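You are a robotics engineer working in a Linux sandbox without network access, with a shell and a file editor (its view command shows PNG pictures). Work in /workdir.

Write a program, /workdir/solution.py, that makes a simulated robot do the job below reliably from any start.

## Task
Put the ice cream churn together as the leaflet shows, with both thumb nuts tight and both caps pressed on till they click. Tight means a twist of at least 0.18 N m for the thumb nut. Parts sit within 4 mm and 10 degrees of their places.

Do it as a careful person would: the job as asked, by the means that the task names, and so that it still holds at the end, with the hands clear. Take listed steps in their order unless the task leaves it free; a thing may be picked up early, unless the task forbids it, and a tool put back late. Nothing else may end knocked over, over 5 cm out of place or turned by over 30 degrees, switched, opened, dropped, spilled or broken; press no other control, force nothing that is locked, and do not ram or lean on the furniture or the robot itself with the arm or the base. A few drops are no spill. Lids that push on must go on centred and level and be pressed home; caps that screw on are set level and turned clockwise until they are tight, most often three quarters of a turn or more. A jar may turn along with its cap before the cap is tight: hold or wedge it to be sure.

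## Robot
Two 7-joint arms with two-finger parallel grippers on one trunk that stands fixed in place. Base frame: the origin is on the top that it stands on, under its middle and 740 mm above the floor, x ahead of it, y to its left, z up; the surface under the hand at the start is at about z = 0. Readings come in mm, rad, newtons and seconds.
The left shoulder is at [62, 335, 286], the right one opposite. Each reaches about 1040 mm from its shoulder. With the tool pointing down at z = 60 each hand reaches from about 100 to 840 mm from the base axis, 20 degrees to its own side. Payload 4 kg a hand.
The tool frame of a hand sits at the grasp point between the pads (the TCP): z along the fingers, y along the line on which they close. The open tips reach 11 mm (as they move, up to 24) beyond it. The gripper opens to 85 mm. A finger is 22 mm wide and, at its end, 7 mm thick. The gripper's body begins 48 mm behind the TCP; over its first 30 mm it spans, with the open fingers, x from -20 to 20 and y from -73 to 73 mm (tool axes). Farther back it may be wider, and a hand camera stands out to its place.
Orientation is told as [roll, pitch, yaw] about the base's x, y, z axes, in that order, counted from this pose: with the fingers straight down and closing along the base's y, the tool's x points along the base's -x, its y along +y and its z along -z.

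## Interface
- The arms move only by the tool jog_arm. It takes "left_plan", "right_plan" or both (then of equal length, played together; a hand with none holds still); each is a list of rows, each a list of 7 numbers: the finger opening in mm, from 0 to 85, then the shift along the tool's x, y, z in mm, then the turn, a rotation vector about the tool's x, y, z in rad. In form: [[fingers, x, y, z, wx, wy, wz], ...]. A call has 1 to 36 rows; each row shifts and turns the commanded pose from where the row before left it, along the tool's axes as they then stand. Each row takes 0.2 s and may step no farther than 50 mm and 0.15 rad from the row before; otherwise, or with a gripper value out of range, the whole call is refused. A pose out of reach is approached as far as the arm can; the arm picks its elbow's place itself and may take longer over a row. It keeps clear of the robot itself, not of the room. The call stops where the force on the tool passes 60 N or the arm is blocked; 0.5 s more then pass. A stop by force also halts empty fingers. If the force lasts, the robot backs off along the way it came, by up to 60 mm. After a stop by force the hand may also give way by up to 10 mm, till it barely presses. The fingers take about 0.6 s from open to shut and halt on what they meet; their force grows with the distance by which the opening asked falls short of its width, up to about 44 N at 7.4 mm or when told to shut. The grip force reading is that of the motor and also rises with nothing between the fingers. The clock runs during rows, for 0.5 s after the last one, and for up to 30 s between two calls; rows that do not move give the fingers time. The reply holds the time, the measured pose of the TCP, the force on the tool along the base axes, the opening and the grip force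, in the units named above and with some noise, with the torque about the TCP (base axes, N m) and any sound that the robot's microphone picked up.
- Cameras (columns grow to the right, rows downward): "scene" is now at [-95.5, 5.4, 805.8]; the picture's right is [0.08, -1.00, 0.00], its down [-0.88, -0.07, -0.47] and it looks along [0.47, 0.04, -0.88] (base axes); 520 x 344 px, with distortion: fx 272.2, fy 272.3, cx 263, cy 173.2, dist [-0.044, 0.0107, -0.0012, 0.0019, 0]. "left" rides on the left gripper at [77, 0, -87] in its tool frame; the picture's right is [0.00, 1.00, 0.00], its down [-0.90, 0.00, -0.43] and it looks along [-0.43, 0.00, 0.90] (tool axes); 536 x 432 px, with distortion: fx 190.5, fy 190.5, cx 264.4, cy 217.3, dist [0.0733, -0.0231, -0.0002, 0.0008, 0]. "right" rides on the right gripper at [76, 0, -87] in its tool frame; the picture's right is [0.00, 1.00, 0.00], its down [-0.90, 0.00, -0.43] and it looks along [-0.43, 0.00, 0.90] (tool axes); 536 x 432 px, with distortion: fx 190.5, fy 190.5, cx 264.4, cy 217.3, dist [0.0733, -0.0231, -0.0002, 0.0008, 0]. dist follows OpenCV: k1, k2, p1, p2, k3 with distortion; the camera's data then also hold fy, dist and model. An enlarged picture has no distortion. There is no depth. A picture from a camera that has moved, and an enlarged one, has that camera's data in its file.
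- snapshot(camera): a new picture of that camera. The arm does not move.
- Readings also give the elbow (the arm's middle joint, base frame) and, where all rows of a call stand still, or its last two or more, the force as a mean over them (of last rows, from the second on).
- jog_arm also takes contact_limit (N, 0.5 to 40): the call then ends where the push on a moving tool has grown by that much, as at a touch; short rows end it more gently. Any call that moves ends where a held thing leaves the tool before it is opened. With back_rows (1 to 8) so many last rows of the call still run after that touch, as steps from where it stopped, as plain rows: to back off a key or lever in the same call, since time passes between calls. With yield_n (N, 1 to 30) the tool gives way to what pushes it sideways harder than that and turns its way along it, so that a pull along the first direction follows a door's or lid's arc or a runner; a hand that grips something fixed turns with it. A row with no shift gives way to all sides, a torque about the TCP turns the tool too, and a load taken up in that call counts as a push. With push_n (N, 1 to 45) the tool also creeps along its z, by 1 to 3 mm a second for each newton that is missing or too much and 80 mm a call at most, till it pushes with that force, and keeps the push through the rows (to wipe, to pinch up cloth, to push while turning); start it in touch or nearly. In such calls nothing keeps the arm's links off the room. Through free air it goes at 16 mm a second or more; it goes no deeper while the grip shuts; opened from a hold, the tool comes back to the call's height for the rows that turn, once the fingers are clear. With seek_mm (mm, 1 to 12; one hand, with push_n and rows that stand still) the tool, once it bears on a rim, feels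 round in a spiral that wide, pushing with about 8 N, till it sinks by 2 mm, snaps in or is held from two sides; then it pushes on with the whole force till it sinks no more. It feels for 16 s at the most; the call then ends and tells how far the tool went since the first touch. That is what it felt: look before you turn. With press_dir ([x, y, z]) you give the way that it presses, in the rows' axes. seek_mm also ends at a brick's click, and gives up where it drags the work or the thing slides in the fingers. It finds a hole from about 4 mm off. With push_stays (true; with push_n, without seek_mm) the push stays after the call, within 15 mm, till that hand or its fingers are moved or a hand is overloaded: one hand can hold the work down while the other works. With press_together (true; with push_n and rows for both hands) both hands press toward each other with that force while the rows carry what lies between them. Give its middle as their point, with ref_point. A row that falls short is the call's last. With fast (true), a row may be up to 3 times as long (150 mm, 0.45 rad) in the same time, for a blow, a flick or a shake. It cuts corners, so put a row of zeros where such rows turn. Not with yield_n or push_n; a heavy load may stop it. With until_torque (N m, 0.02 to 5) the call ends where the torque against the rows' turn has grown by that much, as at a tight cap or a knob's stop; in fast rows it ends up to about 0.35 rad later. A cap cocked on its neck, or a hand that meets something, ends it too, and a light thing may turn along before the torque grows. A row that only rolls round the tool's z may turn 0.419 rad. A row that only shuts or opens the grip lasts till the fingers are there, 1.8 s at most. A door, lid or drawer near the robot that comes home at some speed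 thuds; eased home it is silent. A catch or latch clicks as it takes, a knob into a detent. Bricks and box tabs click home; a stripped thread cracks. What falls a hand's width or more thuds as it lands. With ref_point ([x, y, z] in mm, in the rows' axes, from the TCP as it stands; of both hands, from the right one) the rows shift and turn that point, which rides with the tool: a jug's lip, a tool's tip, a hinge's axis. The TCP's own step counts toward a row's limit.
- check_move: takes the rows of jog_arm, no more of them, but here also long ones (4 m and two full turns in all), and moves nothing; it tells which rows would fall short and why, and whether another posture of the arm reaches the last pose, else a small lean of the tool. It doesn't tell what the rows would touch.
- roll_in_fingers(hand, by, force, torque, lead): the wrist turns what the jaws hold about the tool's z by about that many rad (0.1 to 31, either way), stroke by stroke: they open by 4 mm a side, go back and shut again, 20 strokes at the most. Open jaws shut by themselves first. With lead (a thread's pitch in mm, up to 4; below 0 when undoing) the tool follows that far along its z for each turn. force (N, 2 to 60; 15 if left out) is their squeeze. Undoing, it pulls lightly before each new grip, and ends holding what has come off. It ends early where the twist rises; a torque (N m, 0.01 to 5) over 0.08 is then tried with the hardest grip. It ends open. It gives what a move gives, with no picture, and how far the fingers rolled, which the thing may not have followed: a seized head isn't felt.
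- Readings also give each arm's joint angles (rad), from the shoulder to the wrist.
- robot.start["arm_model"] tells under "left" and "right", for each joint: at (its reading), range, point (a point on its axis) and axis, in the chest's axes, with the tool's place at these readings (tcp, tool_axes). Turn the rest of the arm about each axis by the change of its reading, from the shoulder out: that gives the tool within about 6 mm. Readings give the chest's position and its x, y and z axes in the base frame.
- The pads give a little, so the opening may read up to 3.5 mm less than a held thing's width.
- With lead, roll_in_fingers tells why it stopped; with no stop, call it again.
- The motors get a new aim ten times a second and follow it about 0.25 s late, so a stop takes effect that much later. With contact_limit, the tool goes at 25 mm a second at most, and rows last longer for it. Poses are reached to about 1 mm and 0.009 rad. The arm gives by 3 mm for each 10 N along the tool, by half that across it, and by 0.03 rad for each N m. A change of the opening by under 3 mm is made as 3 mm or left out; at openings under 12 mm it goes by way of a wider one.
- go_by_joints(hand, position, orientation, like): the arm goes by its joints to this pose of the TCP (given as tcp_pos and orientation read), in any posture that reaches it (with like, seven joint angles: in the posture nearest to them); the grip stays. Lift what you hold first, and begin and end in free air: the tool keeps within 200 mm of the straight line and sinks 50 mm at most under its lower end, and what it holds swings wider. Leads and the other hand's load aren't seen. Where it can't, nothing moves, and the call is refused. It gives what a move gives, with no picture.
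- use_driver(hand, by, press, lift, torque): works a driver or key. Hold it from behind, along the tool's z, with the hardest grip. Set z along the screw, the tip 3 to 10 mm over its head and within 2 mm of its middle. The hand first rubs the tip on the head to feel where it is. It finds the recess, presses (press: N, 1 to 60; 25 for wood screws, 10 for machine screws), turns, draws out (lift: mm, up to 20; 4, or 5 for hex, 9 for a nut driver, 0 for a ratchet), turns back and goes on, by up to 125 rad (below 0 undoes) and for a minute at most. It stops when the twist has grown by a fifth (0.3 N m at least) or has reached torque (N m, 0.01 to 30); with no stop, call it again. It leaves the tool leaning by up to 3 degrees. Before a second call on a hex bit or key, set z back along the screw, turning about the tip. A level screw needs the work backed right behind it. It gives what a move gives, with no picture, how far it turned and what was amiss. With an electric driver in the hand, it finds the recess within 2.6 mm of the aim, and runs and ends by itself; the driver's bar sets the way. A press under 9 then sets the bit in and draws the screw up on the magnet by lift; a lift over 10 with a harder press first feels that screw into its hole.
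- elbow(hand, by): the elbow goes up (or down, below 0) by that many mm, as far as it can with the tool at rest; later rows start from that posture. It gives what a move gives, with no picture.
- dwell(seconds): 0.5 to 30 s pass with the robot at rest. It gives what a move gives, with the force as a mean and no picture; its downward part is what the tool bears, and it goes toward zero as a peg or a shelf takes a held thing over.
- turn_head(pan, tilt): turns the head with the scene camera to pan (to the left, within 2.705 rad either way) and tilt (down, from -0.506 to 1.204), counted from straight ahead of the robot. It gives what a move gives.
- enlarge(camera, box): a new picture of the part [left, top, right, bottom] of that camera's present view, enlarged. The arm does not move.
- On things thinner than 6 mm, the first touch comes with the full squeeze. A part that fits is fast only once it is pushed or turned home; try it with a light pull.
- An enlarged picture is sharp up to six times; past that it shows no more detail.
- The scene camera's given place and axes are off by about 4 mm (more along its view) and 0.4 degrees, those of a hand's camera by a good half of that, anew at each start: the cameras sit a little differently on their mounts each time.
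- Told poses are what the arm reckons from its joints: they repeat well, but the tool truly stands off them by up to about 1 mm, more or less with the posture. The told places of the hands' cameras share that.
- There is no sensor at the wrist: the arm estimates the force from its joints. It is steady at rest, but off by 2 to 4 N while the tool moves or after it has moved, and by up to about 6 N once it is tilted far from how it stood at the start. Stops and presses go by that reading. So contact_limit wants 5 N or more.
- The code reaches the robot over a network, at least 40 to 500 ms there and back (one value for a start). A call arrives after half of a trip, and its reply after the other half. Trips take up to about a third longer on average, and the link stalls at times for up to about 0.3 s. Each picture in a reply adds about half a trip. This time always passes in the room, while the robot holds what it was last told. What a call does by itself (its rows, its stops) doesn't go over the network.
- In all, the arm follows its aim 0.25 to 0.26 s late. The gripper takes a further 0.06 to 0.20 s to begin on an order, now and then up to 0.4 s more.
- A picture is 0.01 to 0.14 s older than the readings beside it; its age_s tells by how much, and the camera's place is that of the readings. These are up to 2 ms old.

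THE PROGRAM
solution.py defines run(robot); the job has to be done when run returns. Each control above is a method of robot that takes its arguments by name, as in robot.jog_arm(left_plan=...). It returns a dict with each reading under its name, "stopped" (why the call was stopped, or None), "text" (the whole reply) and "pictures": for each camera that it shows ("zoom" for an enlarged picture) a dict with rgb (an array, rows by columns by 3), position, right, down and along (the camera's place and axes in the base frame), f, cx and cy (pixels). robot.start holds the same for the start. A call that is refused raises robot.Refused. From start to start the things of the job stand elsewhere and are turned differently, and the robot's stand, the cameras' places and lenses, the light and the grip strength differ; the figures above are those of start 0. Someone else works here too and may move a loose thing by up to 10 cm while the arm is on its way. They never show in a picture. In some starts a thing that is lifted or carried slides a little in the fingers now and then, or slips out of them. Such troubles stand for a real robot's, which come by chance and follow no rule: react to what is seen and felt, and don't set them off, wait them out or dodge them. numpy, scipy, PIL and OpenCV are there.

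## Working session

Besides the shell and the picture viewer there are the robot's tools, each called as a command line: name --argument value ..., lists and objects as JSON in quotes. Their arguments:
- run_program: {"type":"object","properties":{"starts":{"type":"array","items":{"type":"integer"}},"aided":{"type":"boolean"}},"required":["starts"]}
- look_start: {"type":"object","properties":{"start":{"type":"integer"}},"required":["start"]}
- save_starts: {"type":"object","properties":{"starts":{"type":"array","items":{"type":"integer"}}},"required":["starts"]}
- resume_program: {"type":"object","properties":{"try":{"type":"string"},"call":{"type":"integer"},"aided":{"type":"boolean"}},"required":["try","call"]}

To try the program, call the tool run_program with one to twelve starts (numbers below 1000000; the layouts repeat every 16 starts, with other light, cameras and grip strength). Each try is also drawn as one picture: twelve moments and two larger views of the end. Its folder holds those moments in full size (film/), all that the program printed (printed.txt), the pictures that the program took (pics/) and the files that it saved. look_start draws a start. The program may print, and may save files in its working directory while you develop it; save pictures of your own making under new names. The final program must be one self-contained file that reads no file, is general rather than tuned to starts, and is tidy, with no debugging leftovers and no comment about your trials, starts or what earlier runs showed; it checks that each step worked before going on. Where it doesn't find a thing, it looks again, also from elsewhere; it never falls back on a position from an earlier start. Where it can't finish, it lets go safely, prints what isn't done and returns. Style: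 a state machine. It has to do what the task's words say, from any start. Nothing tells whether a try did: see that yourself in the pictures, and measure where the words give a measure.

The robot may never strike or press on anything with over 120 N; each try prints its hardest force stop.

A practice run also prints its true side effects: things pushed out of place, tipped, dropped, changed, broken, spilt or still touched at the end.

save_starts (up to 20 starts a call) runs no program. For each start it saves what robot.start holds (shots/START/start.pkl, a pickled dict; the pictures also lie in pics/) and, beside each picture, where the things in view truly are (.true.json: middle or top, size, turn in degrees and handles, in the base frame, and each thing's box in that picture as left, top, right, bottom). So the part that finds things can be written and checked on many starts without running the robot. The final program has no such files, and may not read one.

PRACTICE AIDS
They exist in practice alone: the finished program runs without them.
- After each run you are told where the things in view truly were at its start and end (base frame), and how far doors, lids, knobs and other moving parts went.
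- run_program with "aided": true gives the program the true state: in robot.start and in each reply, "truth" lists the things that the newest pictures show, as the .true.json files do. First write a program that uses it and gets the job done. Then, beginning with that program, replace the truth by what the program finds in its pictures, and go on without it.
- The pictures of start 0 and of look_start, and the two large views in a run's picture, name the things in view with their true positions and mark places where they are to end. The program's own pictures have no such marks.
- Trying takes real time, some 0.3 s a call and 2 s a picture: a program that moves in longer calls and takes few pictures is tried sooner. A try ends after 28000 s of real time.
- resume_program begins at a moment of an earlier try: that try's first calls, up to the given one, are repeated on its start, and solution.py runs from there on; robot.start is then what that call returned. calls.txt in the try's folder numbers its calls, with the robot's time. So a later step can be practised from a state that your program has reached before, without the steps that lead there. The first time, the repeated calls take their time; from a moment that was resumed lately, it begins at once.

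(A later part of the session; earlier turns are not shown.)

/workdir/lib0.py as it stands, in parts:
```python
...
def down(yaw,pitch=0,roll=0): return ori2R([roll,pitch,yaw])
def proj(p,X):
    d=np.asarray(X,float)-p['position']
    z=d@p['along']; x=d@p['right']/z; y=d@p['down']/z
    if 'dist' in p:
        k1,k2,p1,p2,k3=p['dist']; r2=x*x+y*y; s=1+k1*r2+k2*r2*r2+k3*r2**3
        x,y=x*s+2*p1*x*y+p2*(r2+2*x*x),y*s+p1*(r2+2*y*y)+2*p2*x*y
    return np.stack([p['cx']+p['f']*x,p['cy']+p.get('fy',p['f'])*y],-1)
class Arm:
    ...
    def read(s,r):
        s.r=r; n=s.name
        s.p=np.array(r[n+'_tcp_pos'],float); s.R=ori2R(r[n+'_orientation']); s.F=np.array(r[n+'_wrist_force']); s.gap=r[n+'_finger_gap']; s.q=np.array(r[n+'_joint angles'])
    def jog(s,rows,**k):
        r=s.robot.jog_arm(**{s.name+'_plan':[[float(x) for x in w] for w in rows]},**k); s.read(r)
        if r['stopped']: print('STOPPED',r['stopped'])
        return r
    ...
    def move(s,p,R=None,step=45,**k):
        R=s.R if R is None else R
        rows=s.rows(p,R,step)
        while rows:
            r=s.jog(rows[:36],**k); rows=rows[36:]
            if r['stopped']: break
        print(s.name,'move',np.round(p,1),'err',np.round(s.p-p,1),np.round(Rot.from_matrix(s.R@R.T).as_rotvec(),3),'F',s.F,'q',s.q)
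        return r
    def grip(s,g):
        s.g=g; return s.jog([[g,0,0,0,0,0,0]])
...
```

View /workdir/pics/m.png

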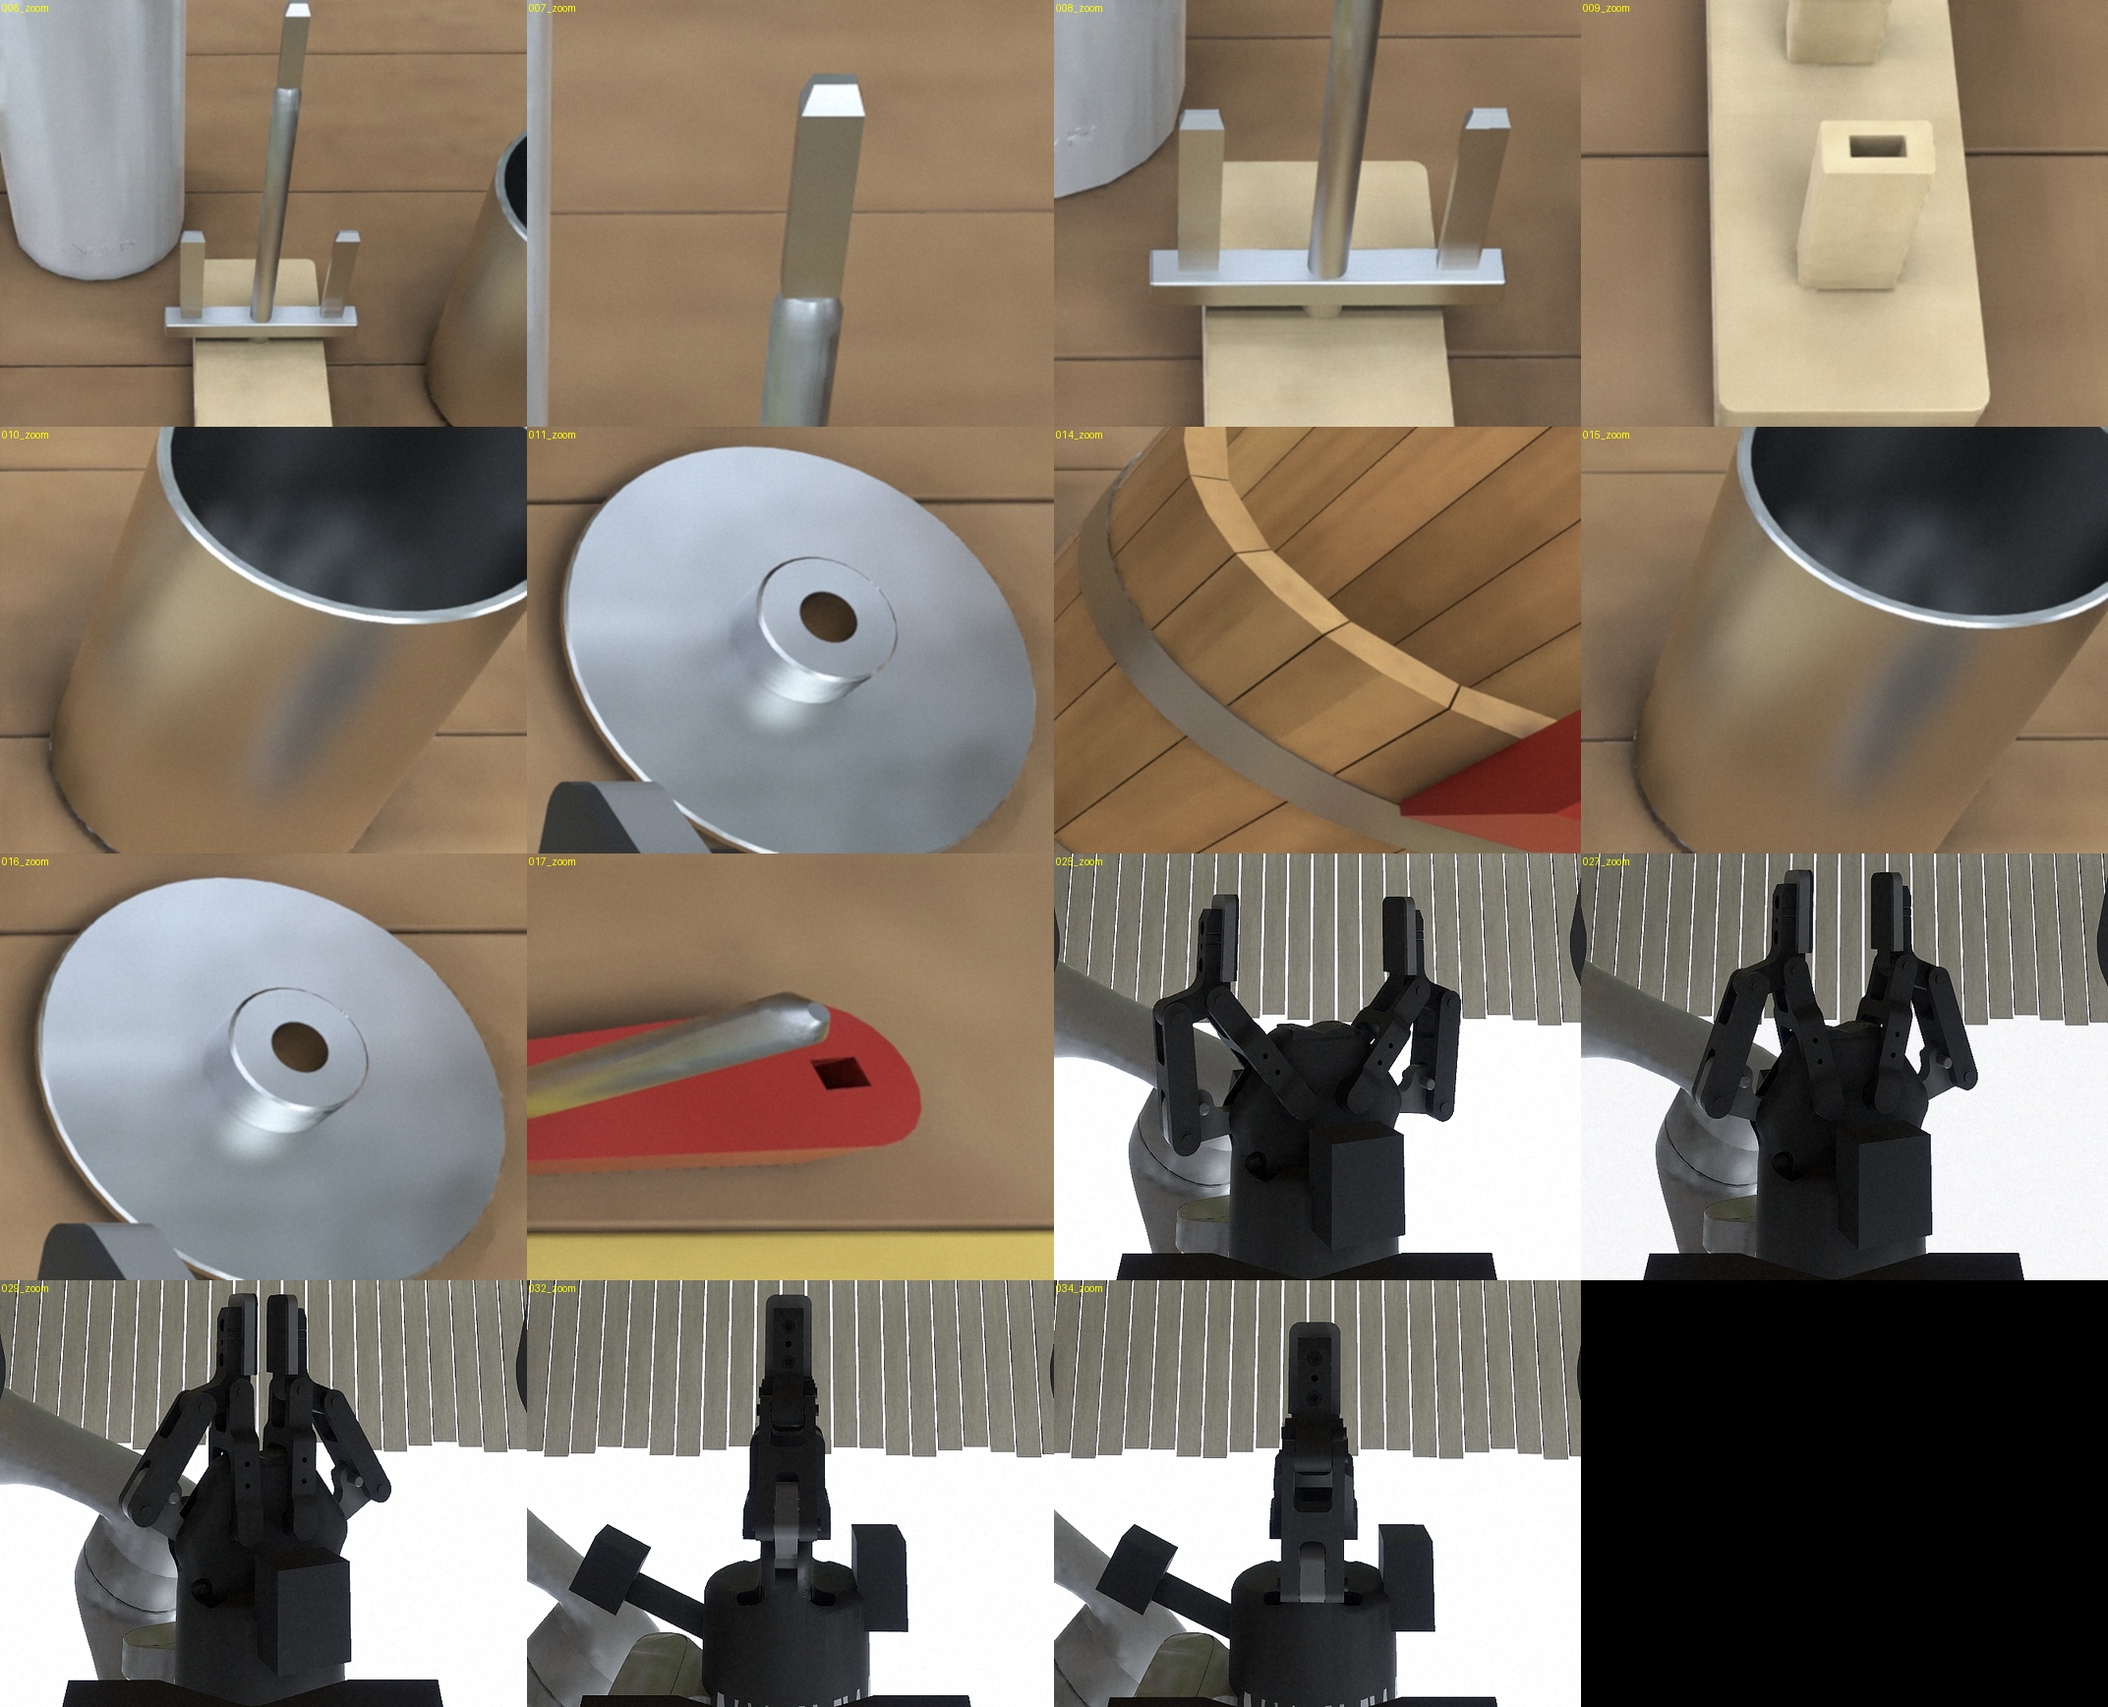

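```bash
cd /workdir; cat > meas.py <<'E'
import json, numpy as np, cv2
from lib0 import proj
def load(f):
    p=json.load(open(f+'.json'))
    p={k:(np.array(v) if isinstance(v,list) else v) for k,v in p.items()}
    p['rgb']=cv2.imread(f+'.png')[:,:,::-1].copy()
    return p
def ortho(p,o,e1,e2,r1,r2,s,grid=5):
    # image x along e1 in r1, image y (up) along e2
    a=np.arange(r1[0],r1[1],1/s); b=np.arange(r2[1],r2[0],-1/s)
    A,B=np.meshgrid(a,b)
    X=np.array(o,float)+A[...,None]*np.array(e1,float)+B[...,None]*np.array(e2,float)
    uv=proj(p,X).astype(np.float32)
    im=cv2.remap(p['rgb'],uv[...,0],uv[...,1],cv2.INTER_CUBIC)[:,:,::-1].copy()
    ov=im.copy()
    for t in range(int(np.ceil(r1[0]/grid))*grid,int(r1[1])+1,grid):
        x=int(round((t-r1[0])*s)); cv2.line(ov,(x,0),(x,im.shape[0]),(0,255,0),1)
        if t%(2*grid)==0: cv2.putText(im,str(t),(x+1,10),0,0.35,(0,255,255),1);cv2.putText(ov,str(t),(x+1,10),0,0.35,(0,255,255),1)
    for t in range(int(np.ceil(r2[0]/grid))*grid,int(r2[1])+1,grid):
        y=int(round((r2[1]-t)*s)); cv2.line(ov,(0,y),(im.shape[1],y),(0,255,0),1)
        if t%(2*grid)==0: cv2.putText(im,str(t),(1,y-1),0,0.35,(0,255,255),1);cv2.putText(ov,str(t),(1,y-1),0,0.35,(0,255,255),1)
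    return cv2.addWeighted(im,.7,ov,.3,0)
def top(p,c,yaw,r1,r2,s,grid=5):
    t=np.radians(yaw); return ortho(p,c,[np.cos(t),np.sin(t),0],[-np.sin(t),np.cos(t),0],r1,r2,s,grid)
def side(p,c,yaw,r1,r2,s,grid=5):
    if yaw is None:
        d=np.array(c)-p['position']; yaw=np.degrees(np.arctan2(d[1],d[0]))-90
    t=np.radians(yaw); return ortho(p,[c[0],c[1],0],[np.cos(t),np.sin(t),0],[0,0,1],r1,r2,s,grid)
def sheet(ims,f,W=2000):
    rows=[];cur=[];w=0
    for i in ims:
        if w+i.shape[1]>W and cur: rows.append(cur);cur=[];w=0
        cur.append(i);w+=i.shape[1]+4
    rows.append(cur)
    H=sum(max(i.shape[0] for i in r)+4 for r in rows); W=max(sum(i.shape[1]+4 for i in r) for r in rows)
    out=np.zeros((H,W,3),np.uint8);y=0
    for r in rows:
        x=0
        for i in r: out[y:y+i.shape[0],x:x+i.shape[1]]=i;x+=i.shape[1]+4
        y+=max(i.shape[0] for i in r)+4
    cv2.imwrite(f,out)
def ray(p,u,v):
    d=p['right']*(u-p['cx'])/p['f']+p['down']*(v-p['cy'])/p['f']+p['along']; return d/np.linalg.norm(d)
def tri(*obs):
    A=np.zeros((3,3));b=np.zeros(3)
    for p,u,v in obs:
        d=ray(p,u,v);M=np.eye(3)-np.outer(d,d);A+=M;b+=M@p['position']
    return np.linalg.solve(A,b)
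E
cat > m1.py <<'E'
from meas import *
R='runs/009_start5/pics/'
R6='runs/006_start0/pics/'
ims=[side(load(R+'006_zoom'),[165,-250,0],90,(-55,55),(10,175),5),
side(load(R+'007_zoom'),[165,-250,0],90,(-15,15),(120,175),15,1*5),
side(load(R+'008_zoom'),[165,-250,0],90,(-52,52),(10,85),10),
top(load(R6+'032_zoom'),[81,-152,167],45,(-12,12),(-12,12),20,2),
top(load(R6+'043_zoom'),[156,-226.3,79],45,(-16,16),(-12,12),20,2),
top(load(R6+'032_zoom'),[81,-152,75],45,(-50,50),(-10,10),10,2),
top(load(R6+'032_zoom'),[81,-152,37],45,(-50,50),(-10,10),10,2),
]
sheet(ims,'pics/m.png',2100)
E
python3 m1.py
```

```text
(no output)
```

View /workdir/pics/m.png

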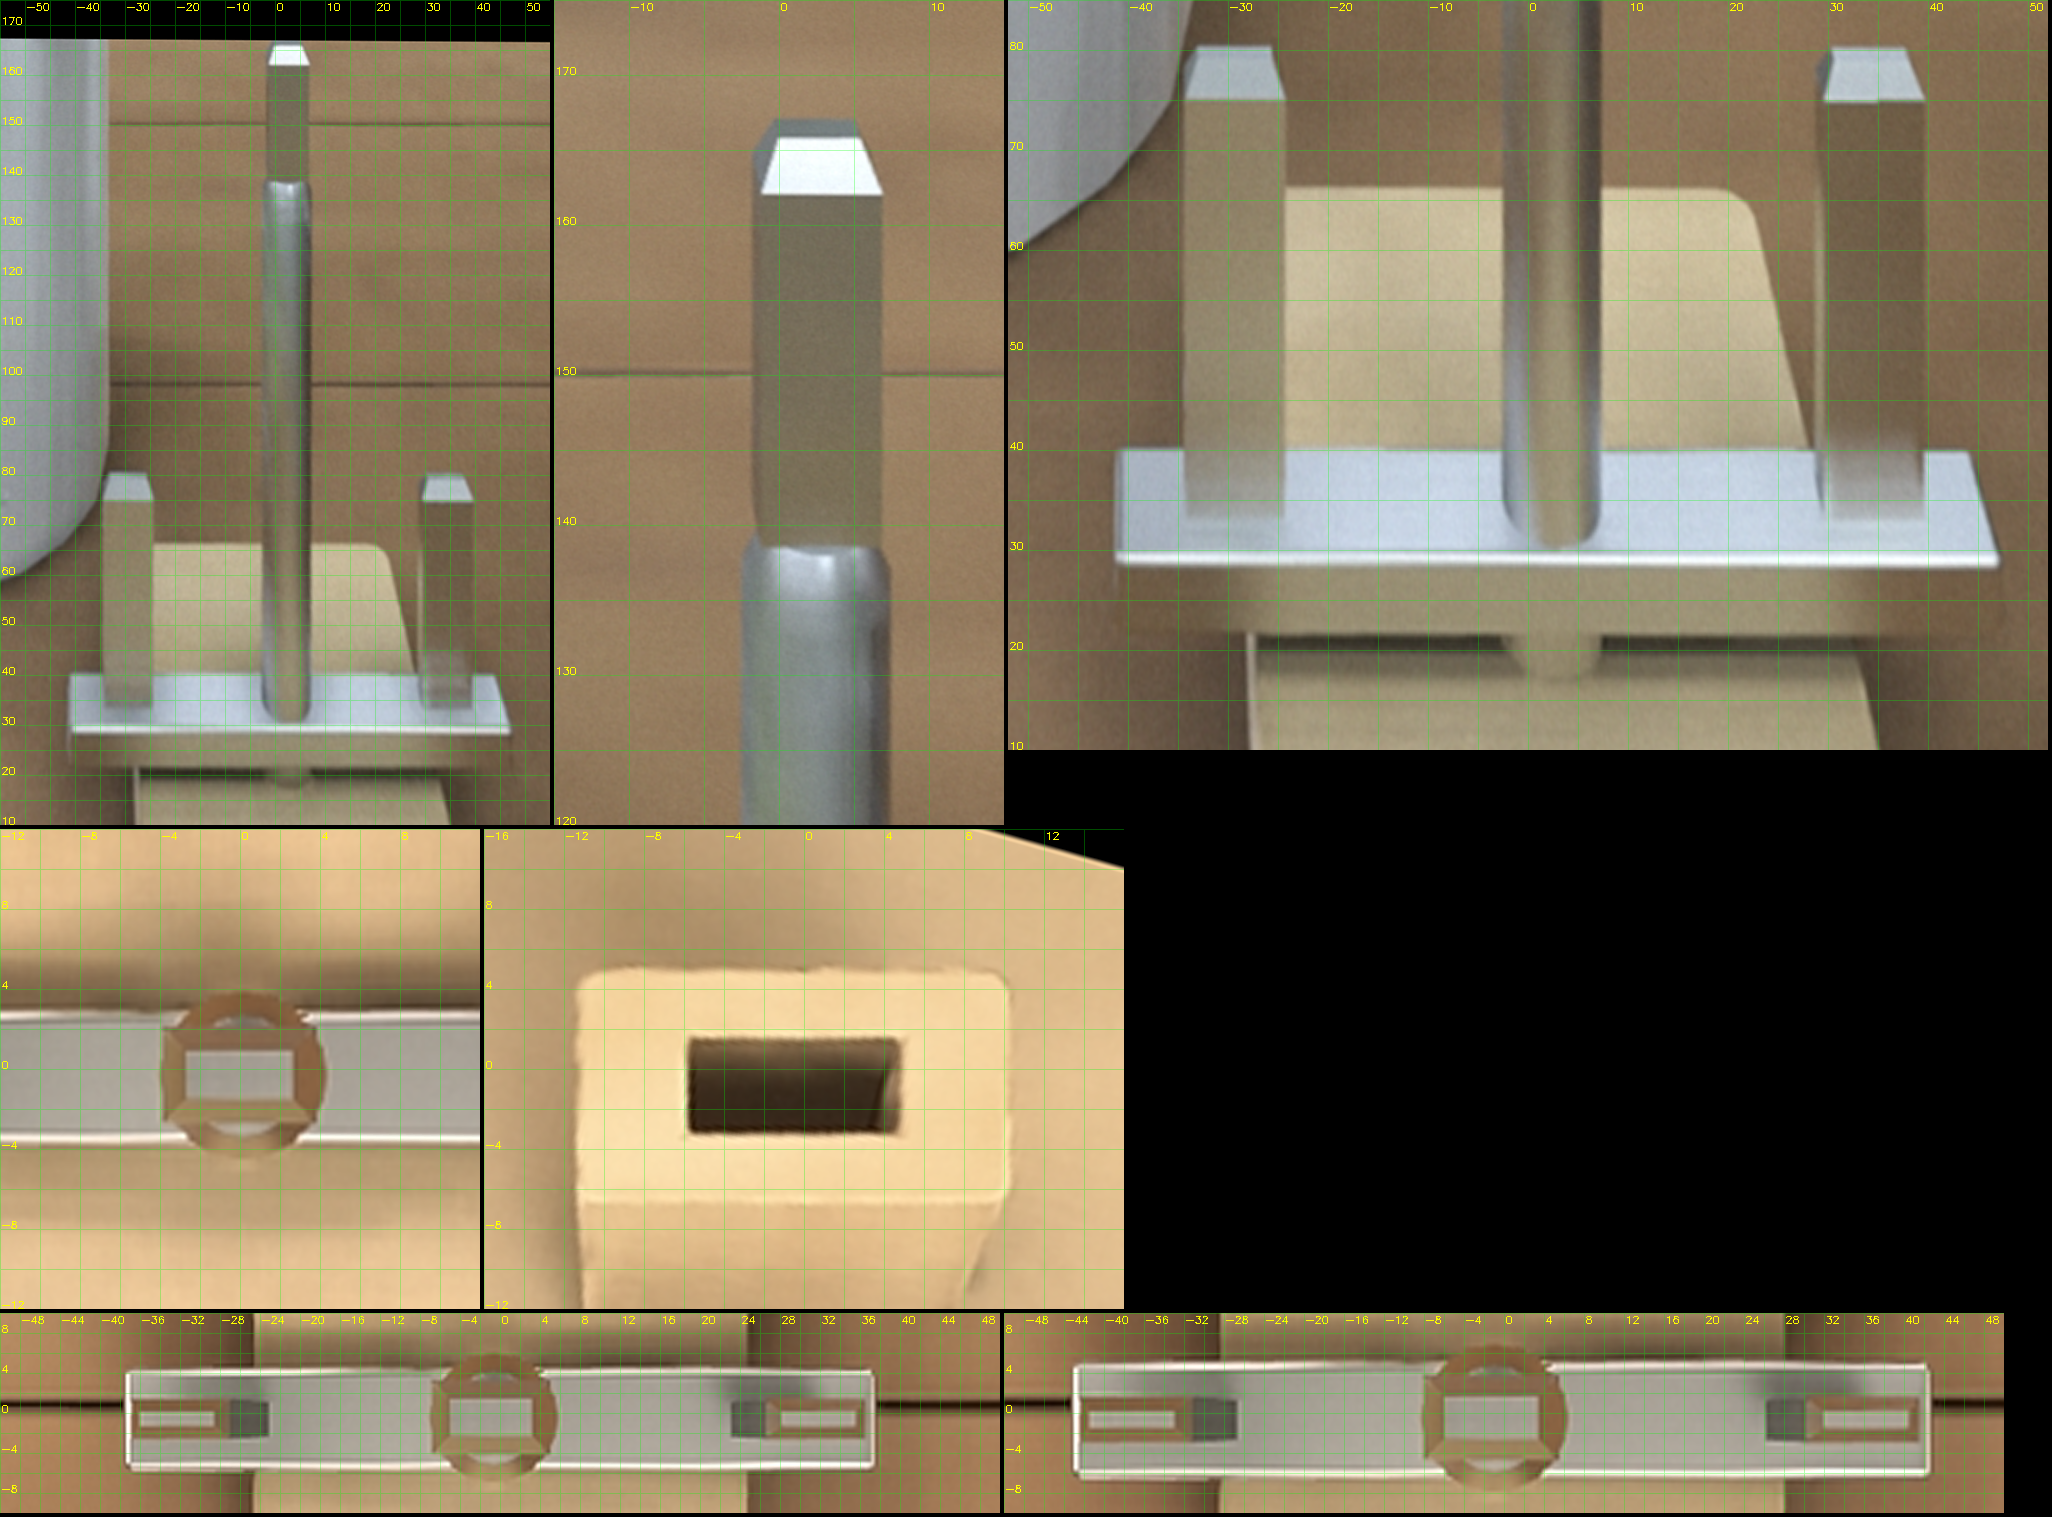

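```bash
cd /workdir; cat > m1.py <<'E'
from meas import *
R='runs/007_start0/pics/'
R6='runs/006_start0/pics/'
L=lambda n:load(R+'%03d_zoom'%n); L6=lambda n:load(R6+'%03d_zoom'%n)
ims=[top(L(6),[400,272,10],43,(-120,120),(-25,25),8),
top(L(9),[462,181,16],0,(-17,17),(-17,17),14,2),
top(L(16),[535,365,50],0,(-17,17),(-17,17),14,2),
top(L(24),[672,369,8],0,(-17,17),(-17,17),14,2),
top(L(39),[688,149,16],0,(-17,17),(-17,17),14,2),
top(L(47),[617,82,18],0,(-17,17),(-17,17),14,2),
top(L(32),[570,159,14],3,(-50,50),(-17,17),12,2),
top(L(56),[192,115,25],0,(-20,20),(-20,20),10,2),
top(L(35),[570,159,14],3,(-50,50),(-17,17),7,2),
side(L(35),[570,159,0],3,(-50,50),(-10,80),6,5),
side(L(19),[535,365,0],None,(-20,20),(-15,65),7,5),
]
sheet(ims,'pics/m.png',2100)
E
python3 m1.py
```

```text
(no output)
```

View /workdir/pics/m.png

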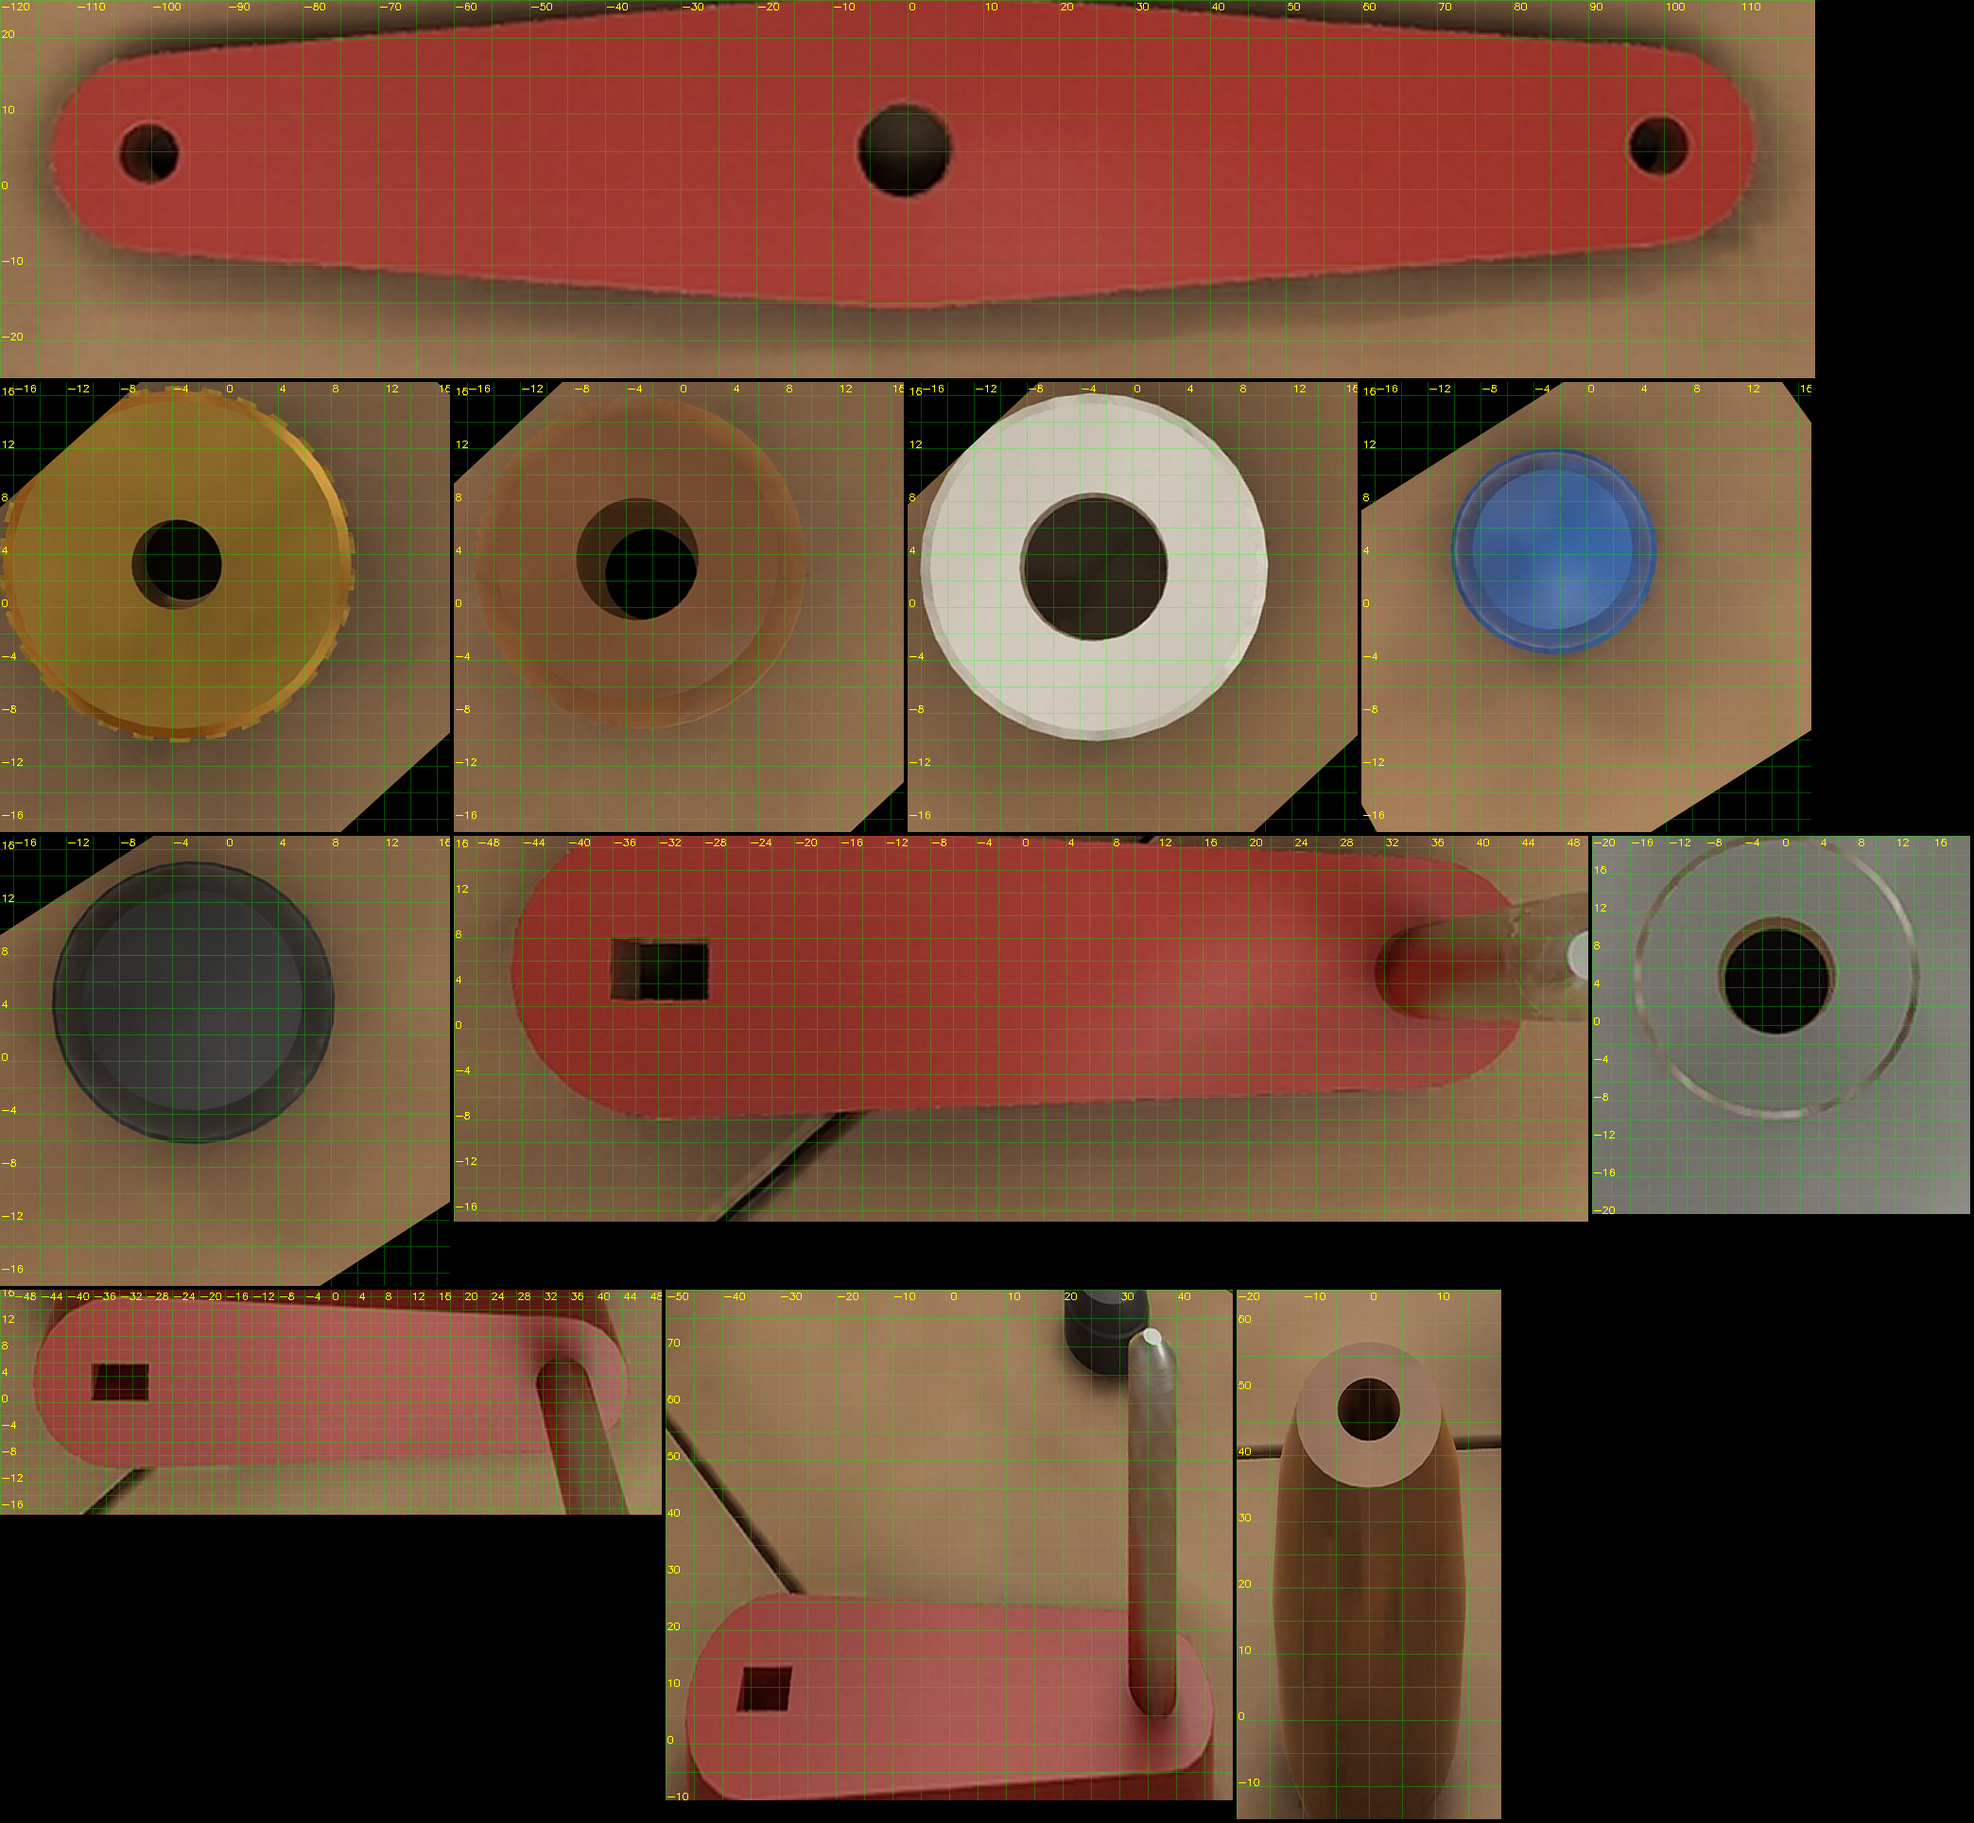

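```bash
cd /workdir; cat > m1.py <<'E'
from meas import *
R='runs/007_start0/pics/'
R6='runs/006_start0/pics/'
R9='runs/009_start5/pics/'
L=lambda n:load(R+'%03d_zoom'%n); L6=lambda n:load(R6+'%03d_zoom'%n); L9=lambda n:load(R9+'%03d_zoom'%n)
a=L6(9);b=L6(13);c=L6(3)
print('stud top',tri((a,1330-1072,210),(b,1869-1608,256),(c,478,103)))
for (u,v),(u2,v2) in zip([(1378,69),(1449,267),(1308,335),(1227,148)],[(1912,61),(1980,198),(1844,247),(1770,114)]):
    print('ear',tri((a,u-1072,v),(b,u2-1608,v2)))
print('rim',tri((a,1165-1072,70),(b,1712-1608,10)),tri((a,1320-1072,416),(b,1843-1608,386)), tri((a,1268-1072,420),(b,1794-1608,378)))
d=L6(6)
print('block',tri((c,237,101),(d,752-536,-12)),tri((c,353,154),(d,1003-536,82)),tri((c,340,158),(d,970-536,95)))
e=L6(17);f=L6(21);g=L6(24)
print('boss',tri((e,267,642-434),(f,804-536,645-434),(g,1340-1072,613-434)))
print('lid boss',tri((L(56),805-536,1494-1302),(L(59),1341-1072,1536-1302)))
ims=[top(c,[414,6,120],114,(-120,120),(-95,95),4,10),top(d,[414,6,35],114,(-75,75),(-75,75),5,5),top(a,[414,6,132],114,(75,120),(-22,22),10,2),top(a,[414,6,162],114,(90,110),(-10,10),20,1),
top(e,[286,-184,106],0,(-55,55),(-55,55),6,5),top(f,[286,-184,30],0,(-16,16),(-16,16),14,2),
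side(L9(11),[331,-107,0],None,(-60,60),(-50,60),5),
]
sheet(ims,'pics/m.png',2100)
E
python3 m1.py
```

```text
stud top [372.50989449  95.80401626 159.31187717]
ear [353.45600231 102.72109496 134.57621979]
ear [380.74333072 114.74220075 134.5695724 ]
ear [391.22532831  91.50527205 134.74760352]
ear [363.83363281  79.44115225 134.37964422]
rim [351.84155995  68.64614219 120.72912518] [400.36038266  92.90619394 157.71488704] [401.50963682  84.84031956 154.82188928]
block [ 287.58091595  -31.73719355 -296.65380893] [378.28380951  64.30395035  32.09674872] [378.08068977  59.62348684   2.62174853]
boss [ 285.15974351 -184.53141258   24.28209912]
lid boss [191.61587281 120.14567657  26.63287573]
```

View /workdir/pics/m.png

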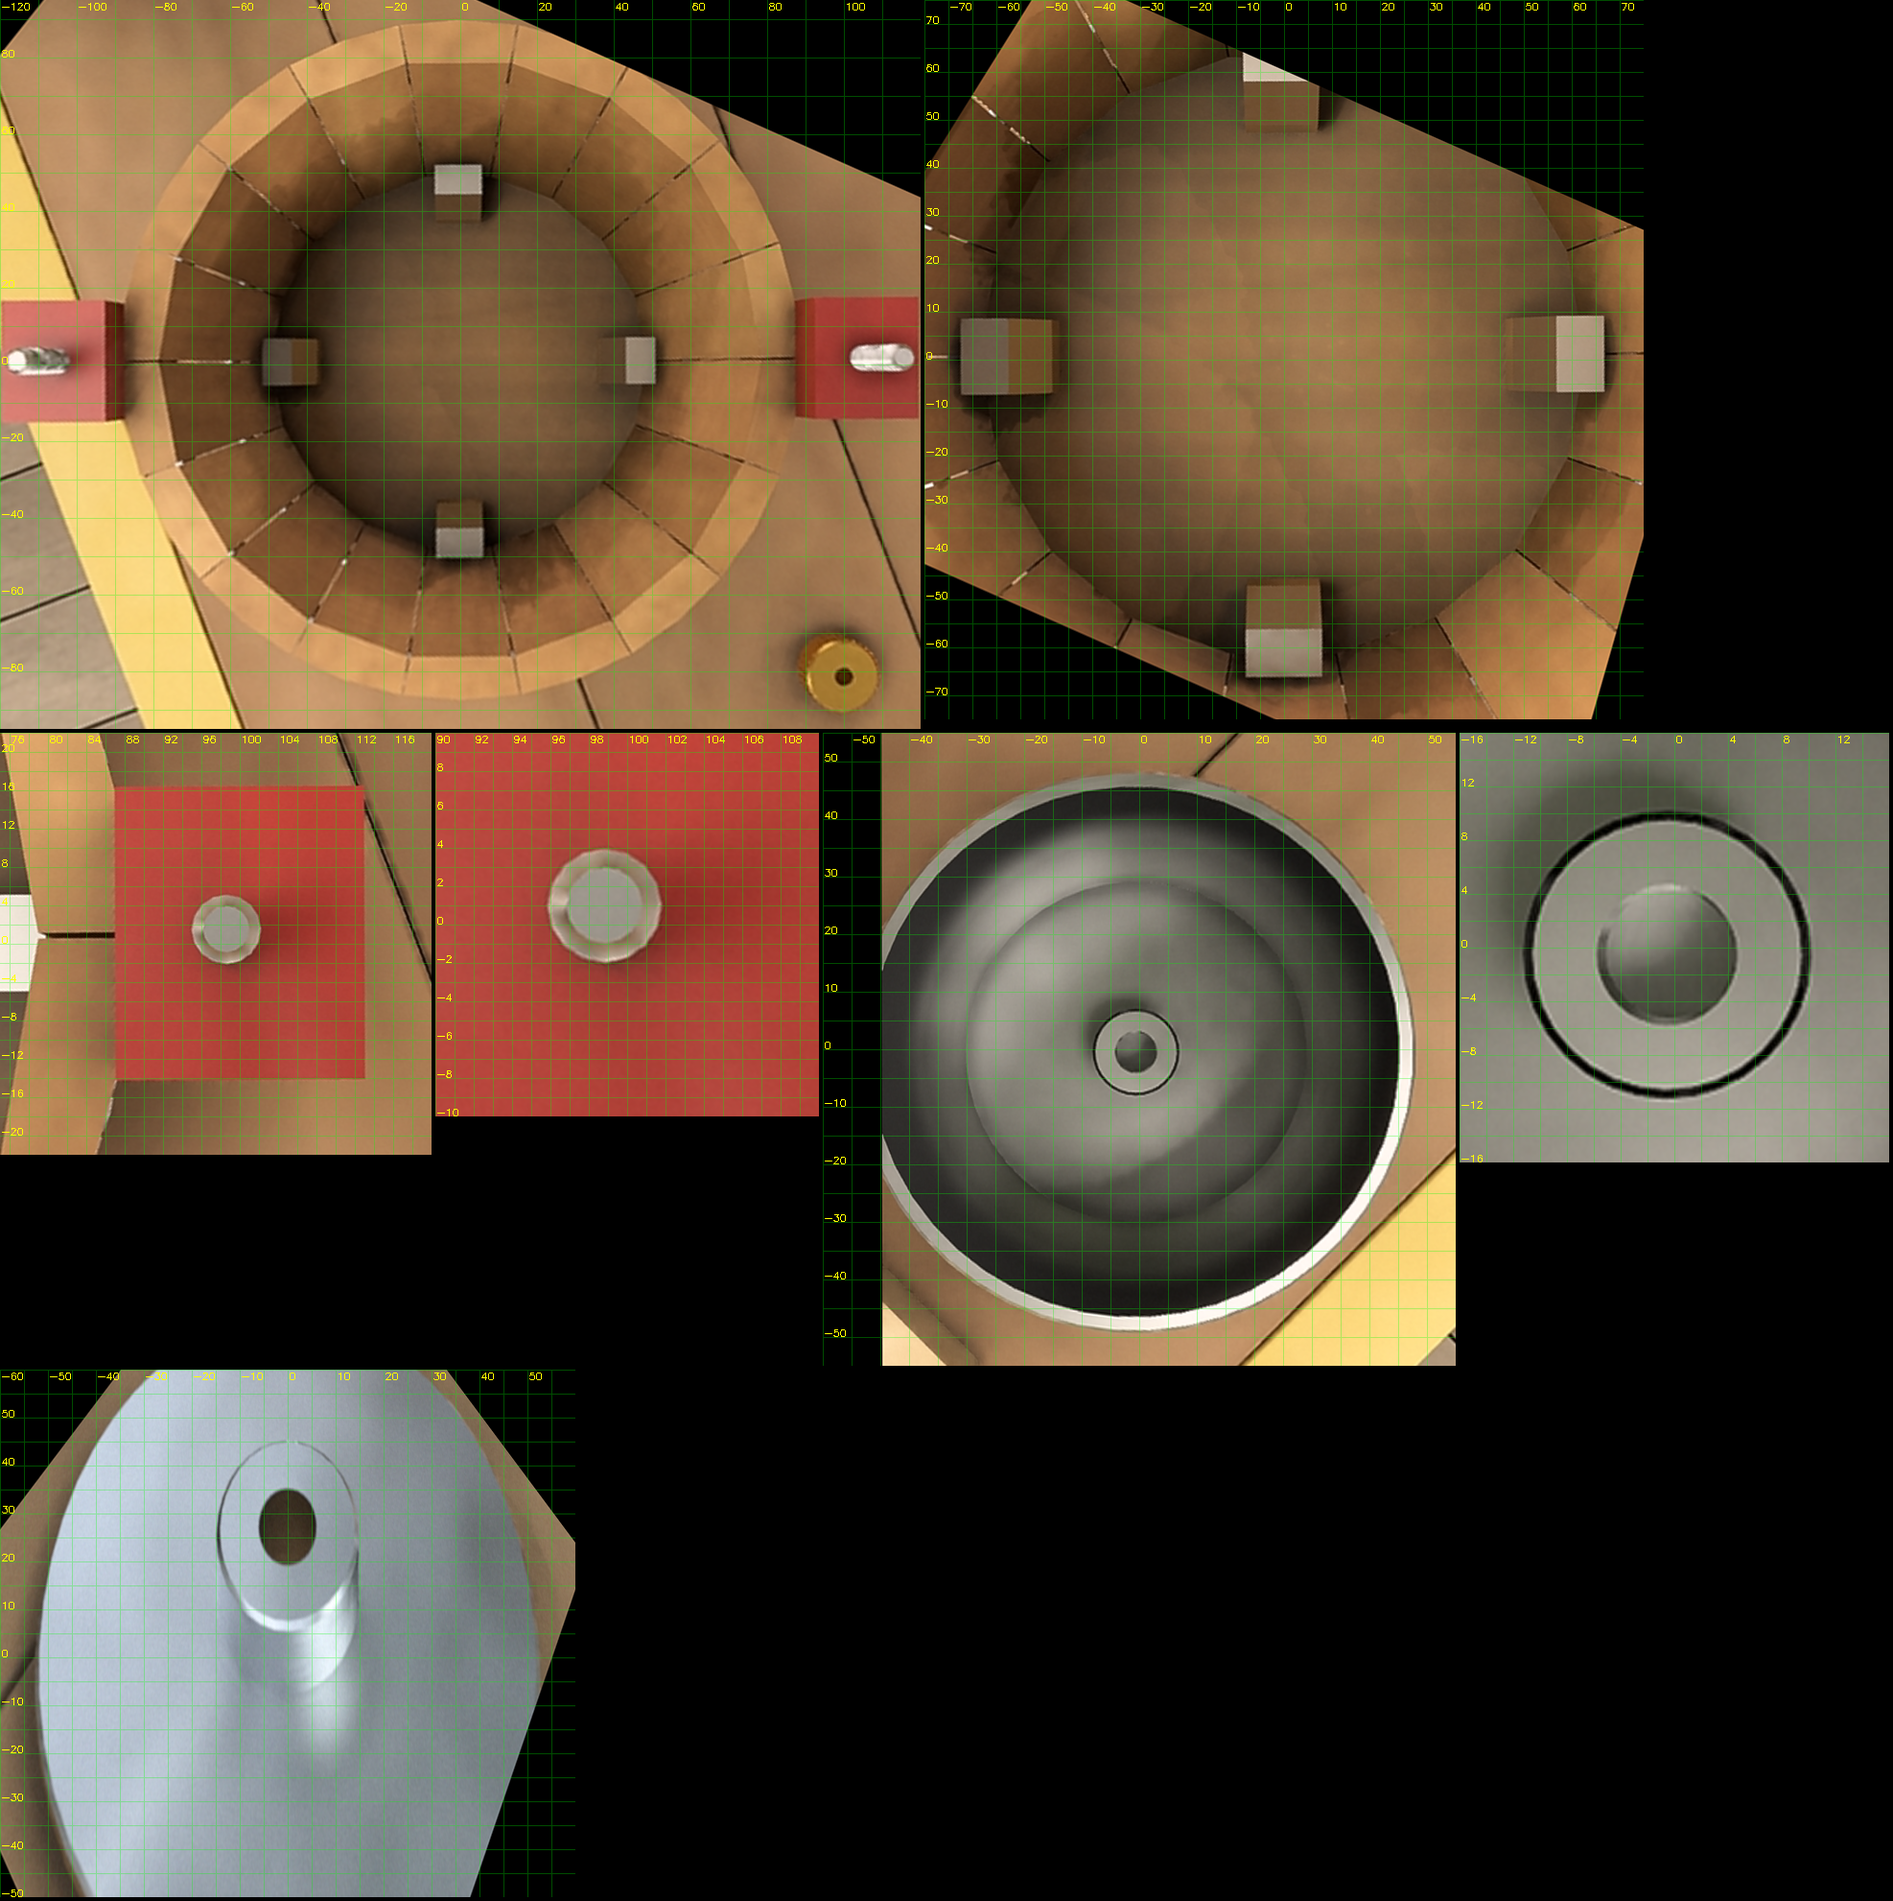

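```bash
cd /workdir; cat > ex.py <<'E'
import time
def run(robot):
    a=Arm(robot,'left'); b=Arm(robot,'right')
    t=time.time()
    r=b.move([420,-60,300],down(0))
    print(r['text']); print([k for k in r])
    p0=b.p.copy()
    def st(row,n=1):
        r=b.jog([[85,*row]]*n); print(row,n,np.round(b.p-p0,1),r['right_orientation'],b.F,r['clock'])
    st([0,0,0,0,0,0]); st([0,0,0,0,0,0]); st([0,0,0,0,0,0],3)
    for i in range(6): st([.3,0,0,0,0,0])
    for i in range(6): st([-.3,0,0,0,0,0])
    for i in range(4): st([0,.5,0,0,0,0])
    for i in range(4): st([0,-.5,0,0,0,0])
    for i in range(3): st([0,0,.5,0,0,0])
    for i in range(3): st([0,0,0,.003,0,0])
    print('t',time.time()-t)
    r=robot.check_move(right_plan=[[85,200,-200,200,0,0,0],[85,0,0,0,0,0,-2.0]])
    print(r)
    r=robot.check_move(right_plan=[[85,0,0,0,0,0,2.0]])
    print(r)
    r=robot.check_move(right_plan=[[85,400,60,250,0,0,0]])
    print(r)
    t=time.time()
    r=robot.go_by_joints(hand='right',position=[400,-200,300],orientation=[0,0,-1.5]); b.read(r)
    print(r['text'],time.time()-t)
    b.move([330,-60,150],down(-1.5))
    for g in (85,50,25,0):
        b.grip(g); print(b.gap,b.r['right_gripper_force'])
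        t=time.time()
        robot.snapshot(camera='right')
        print('snap',time.time()-t);t=time.time()
        robot.enlarge(camera='right',box=[164,180,364,340])
        print('zoom',time.time()-t)
E
cat lib0.py ex.py > solution.py
```

```text
(no output)
```

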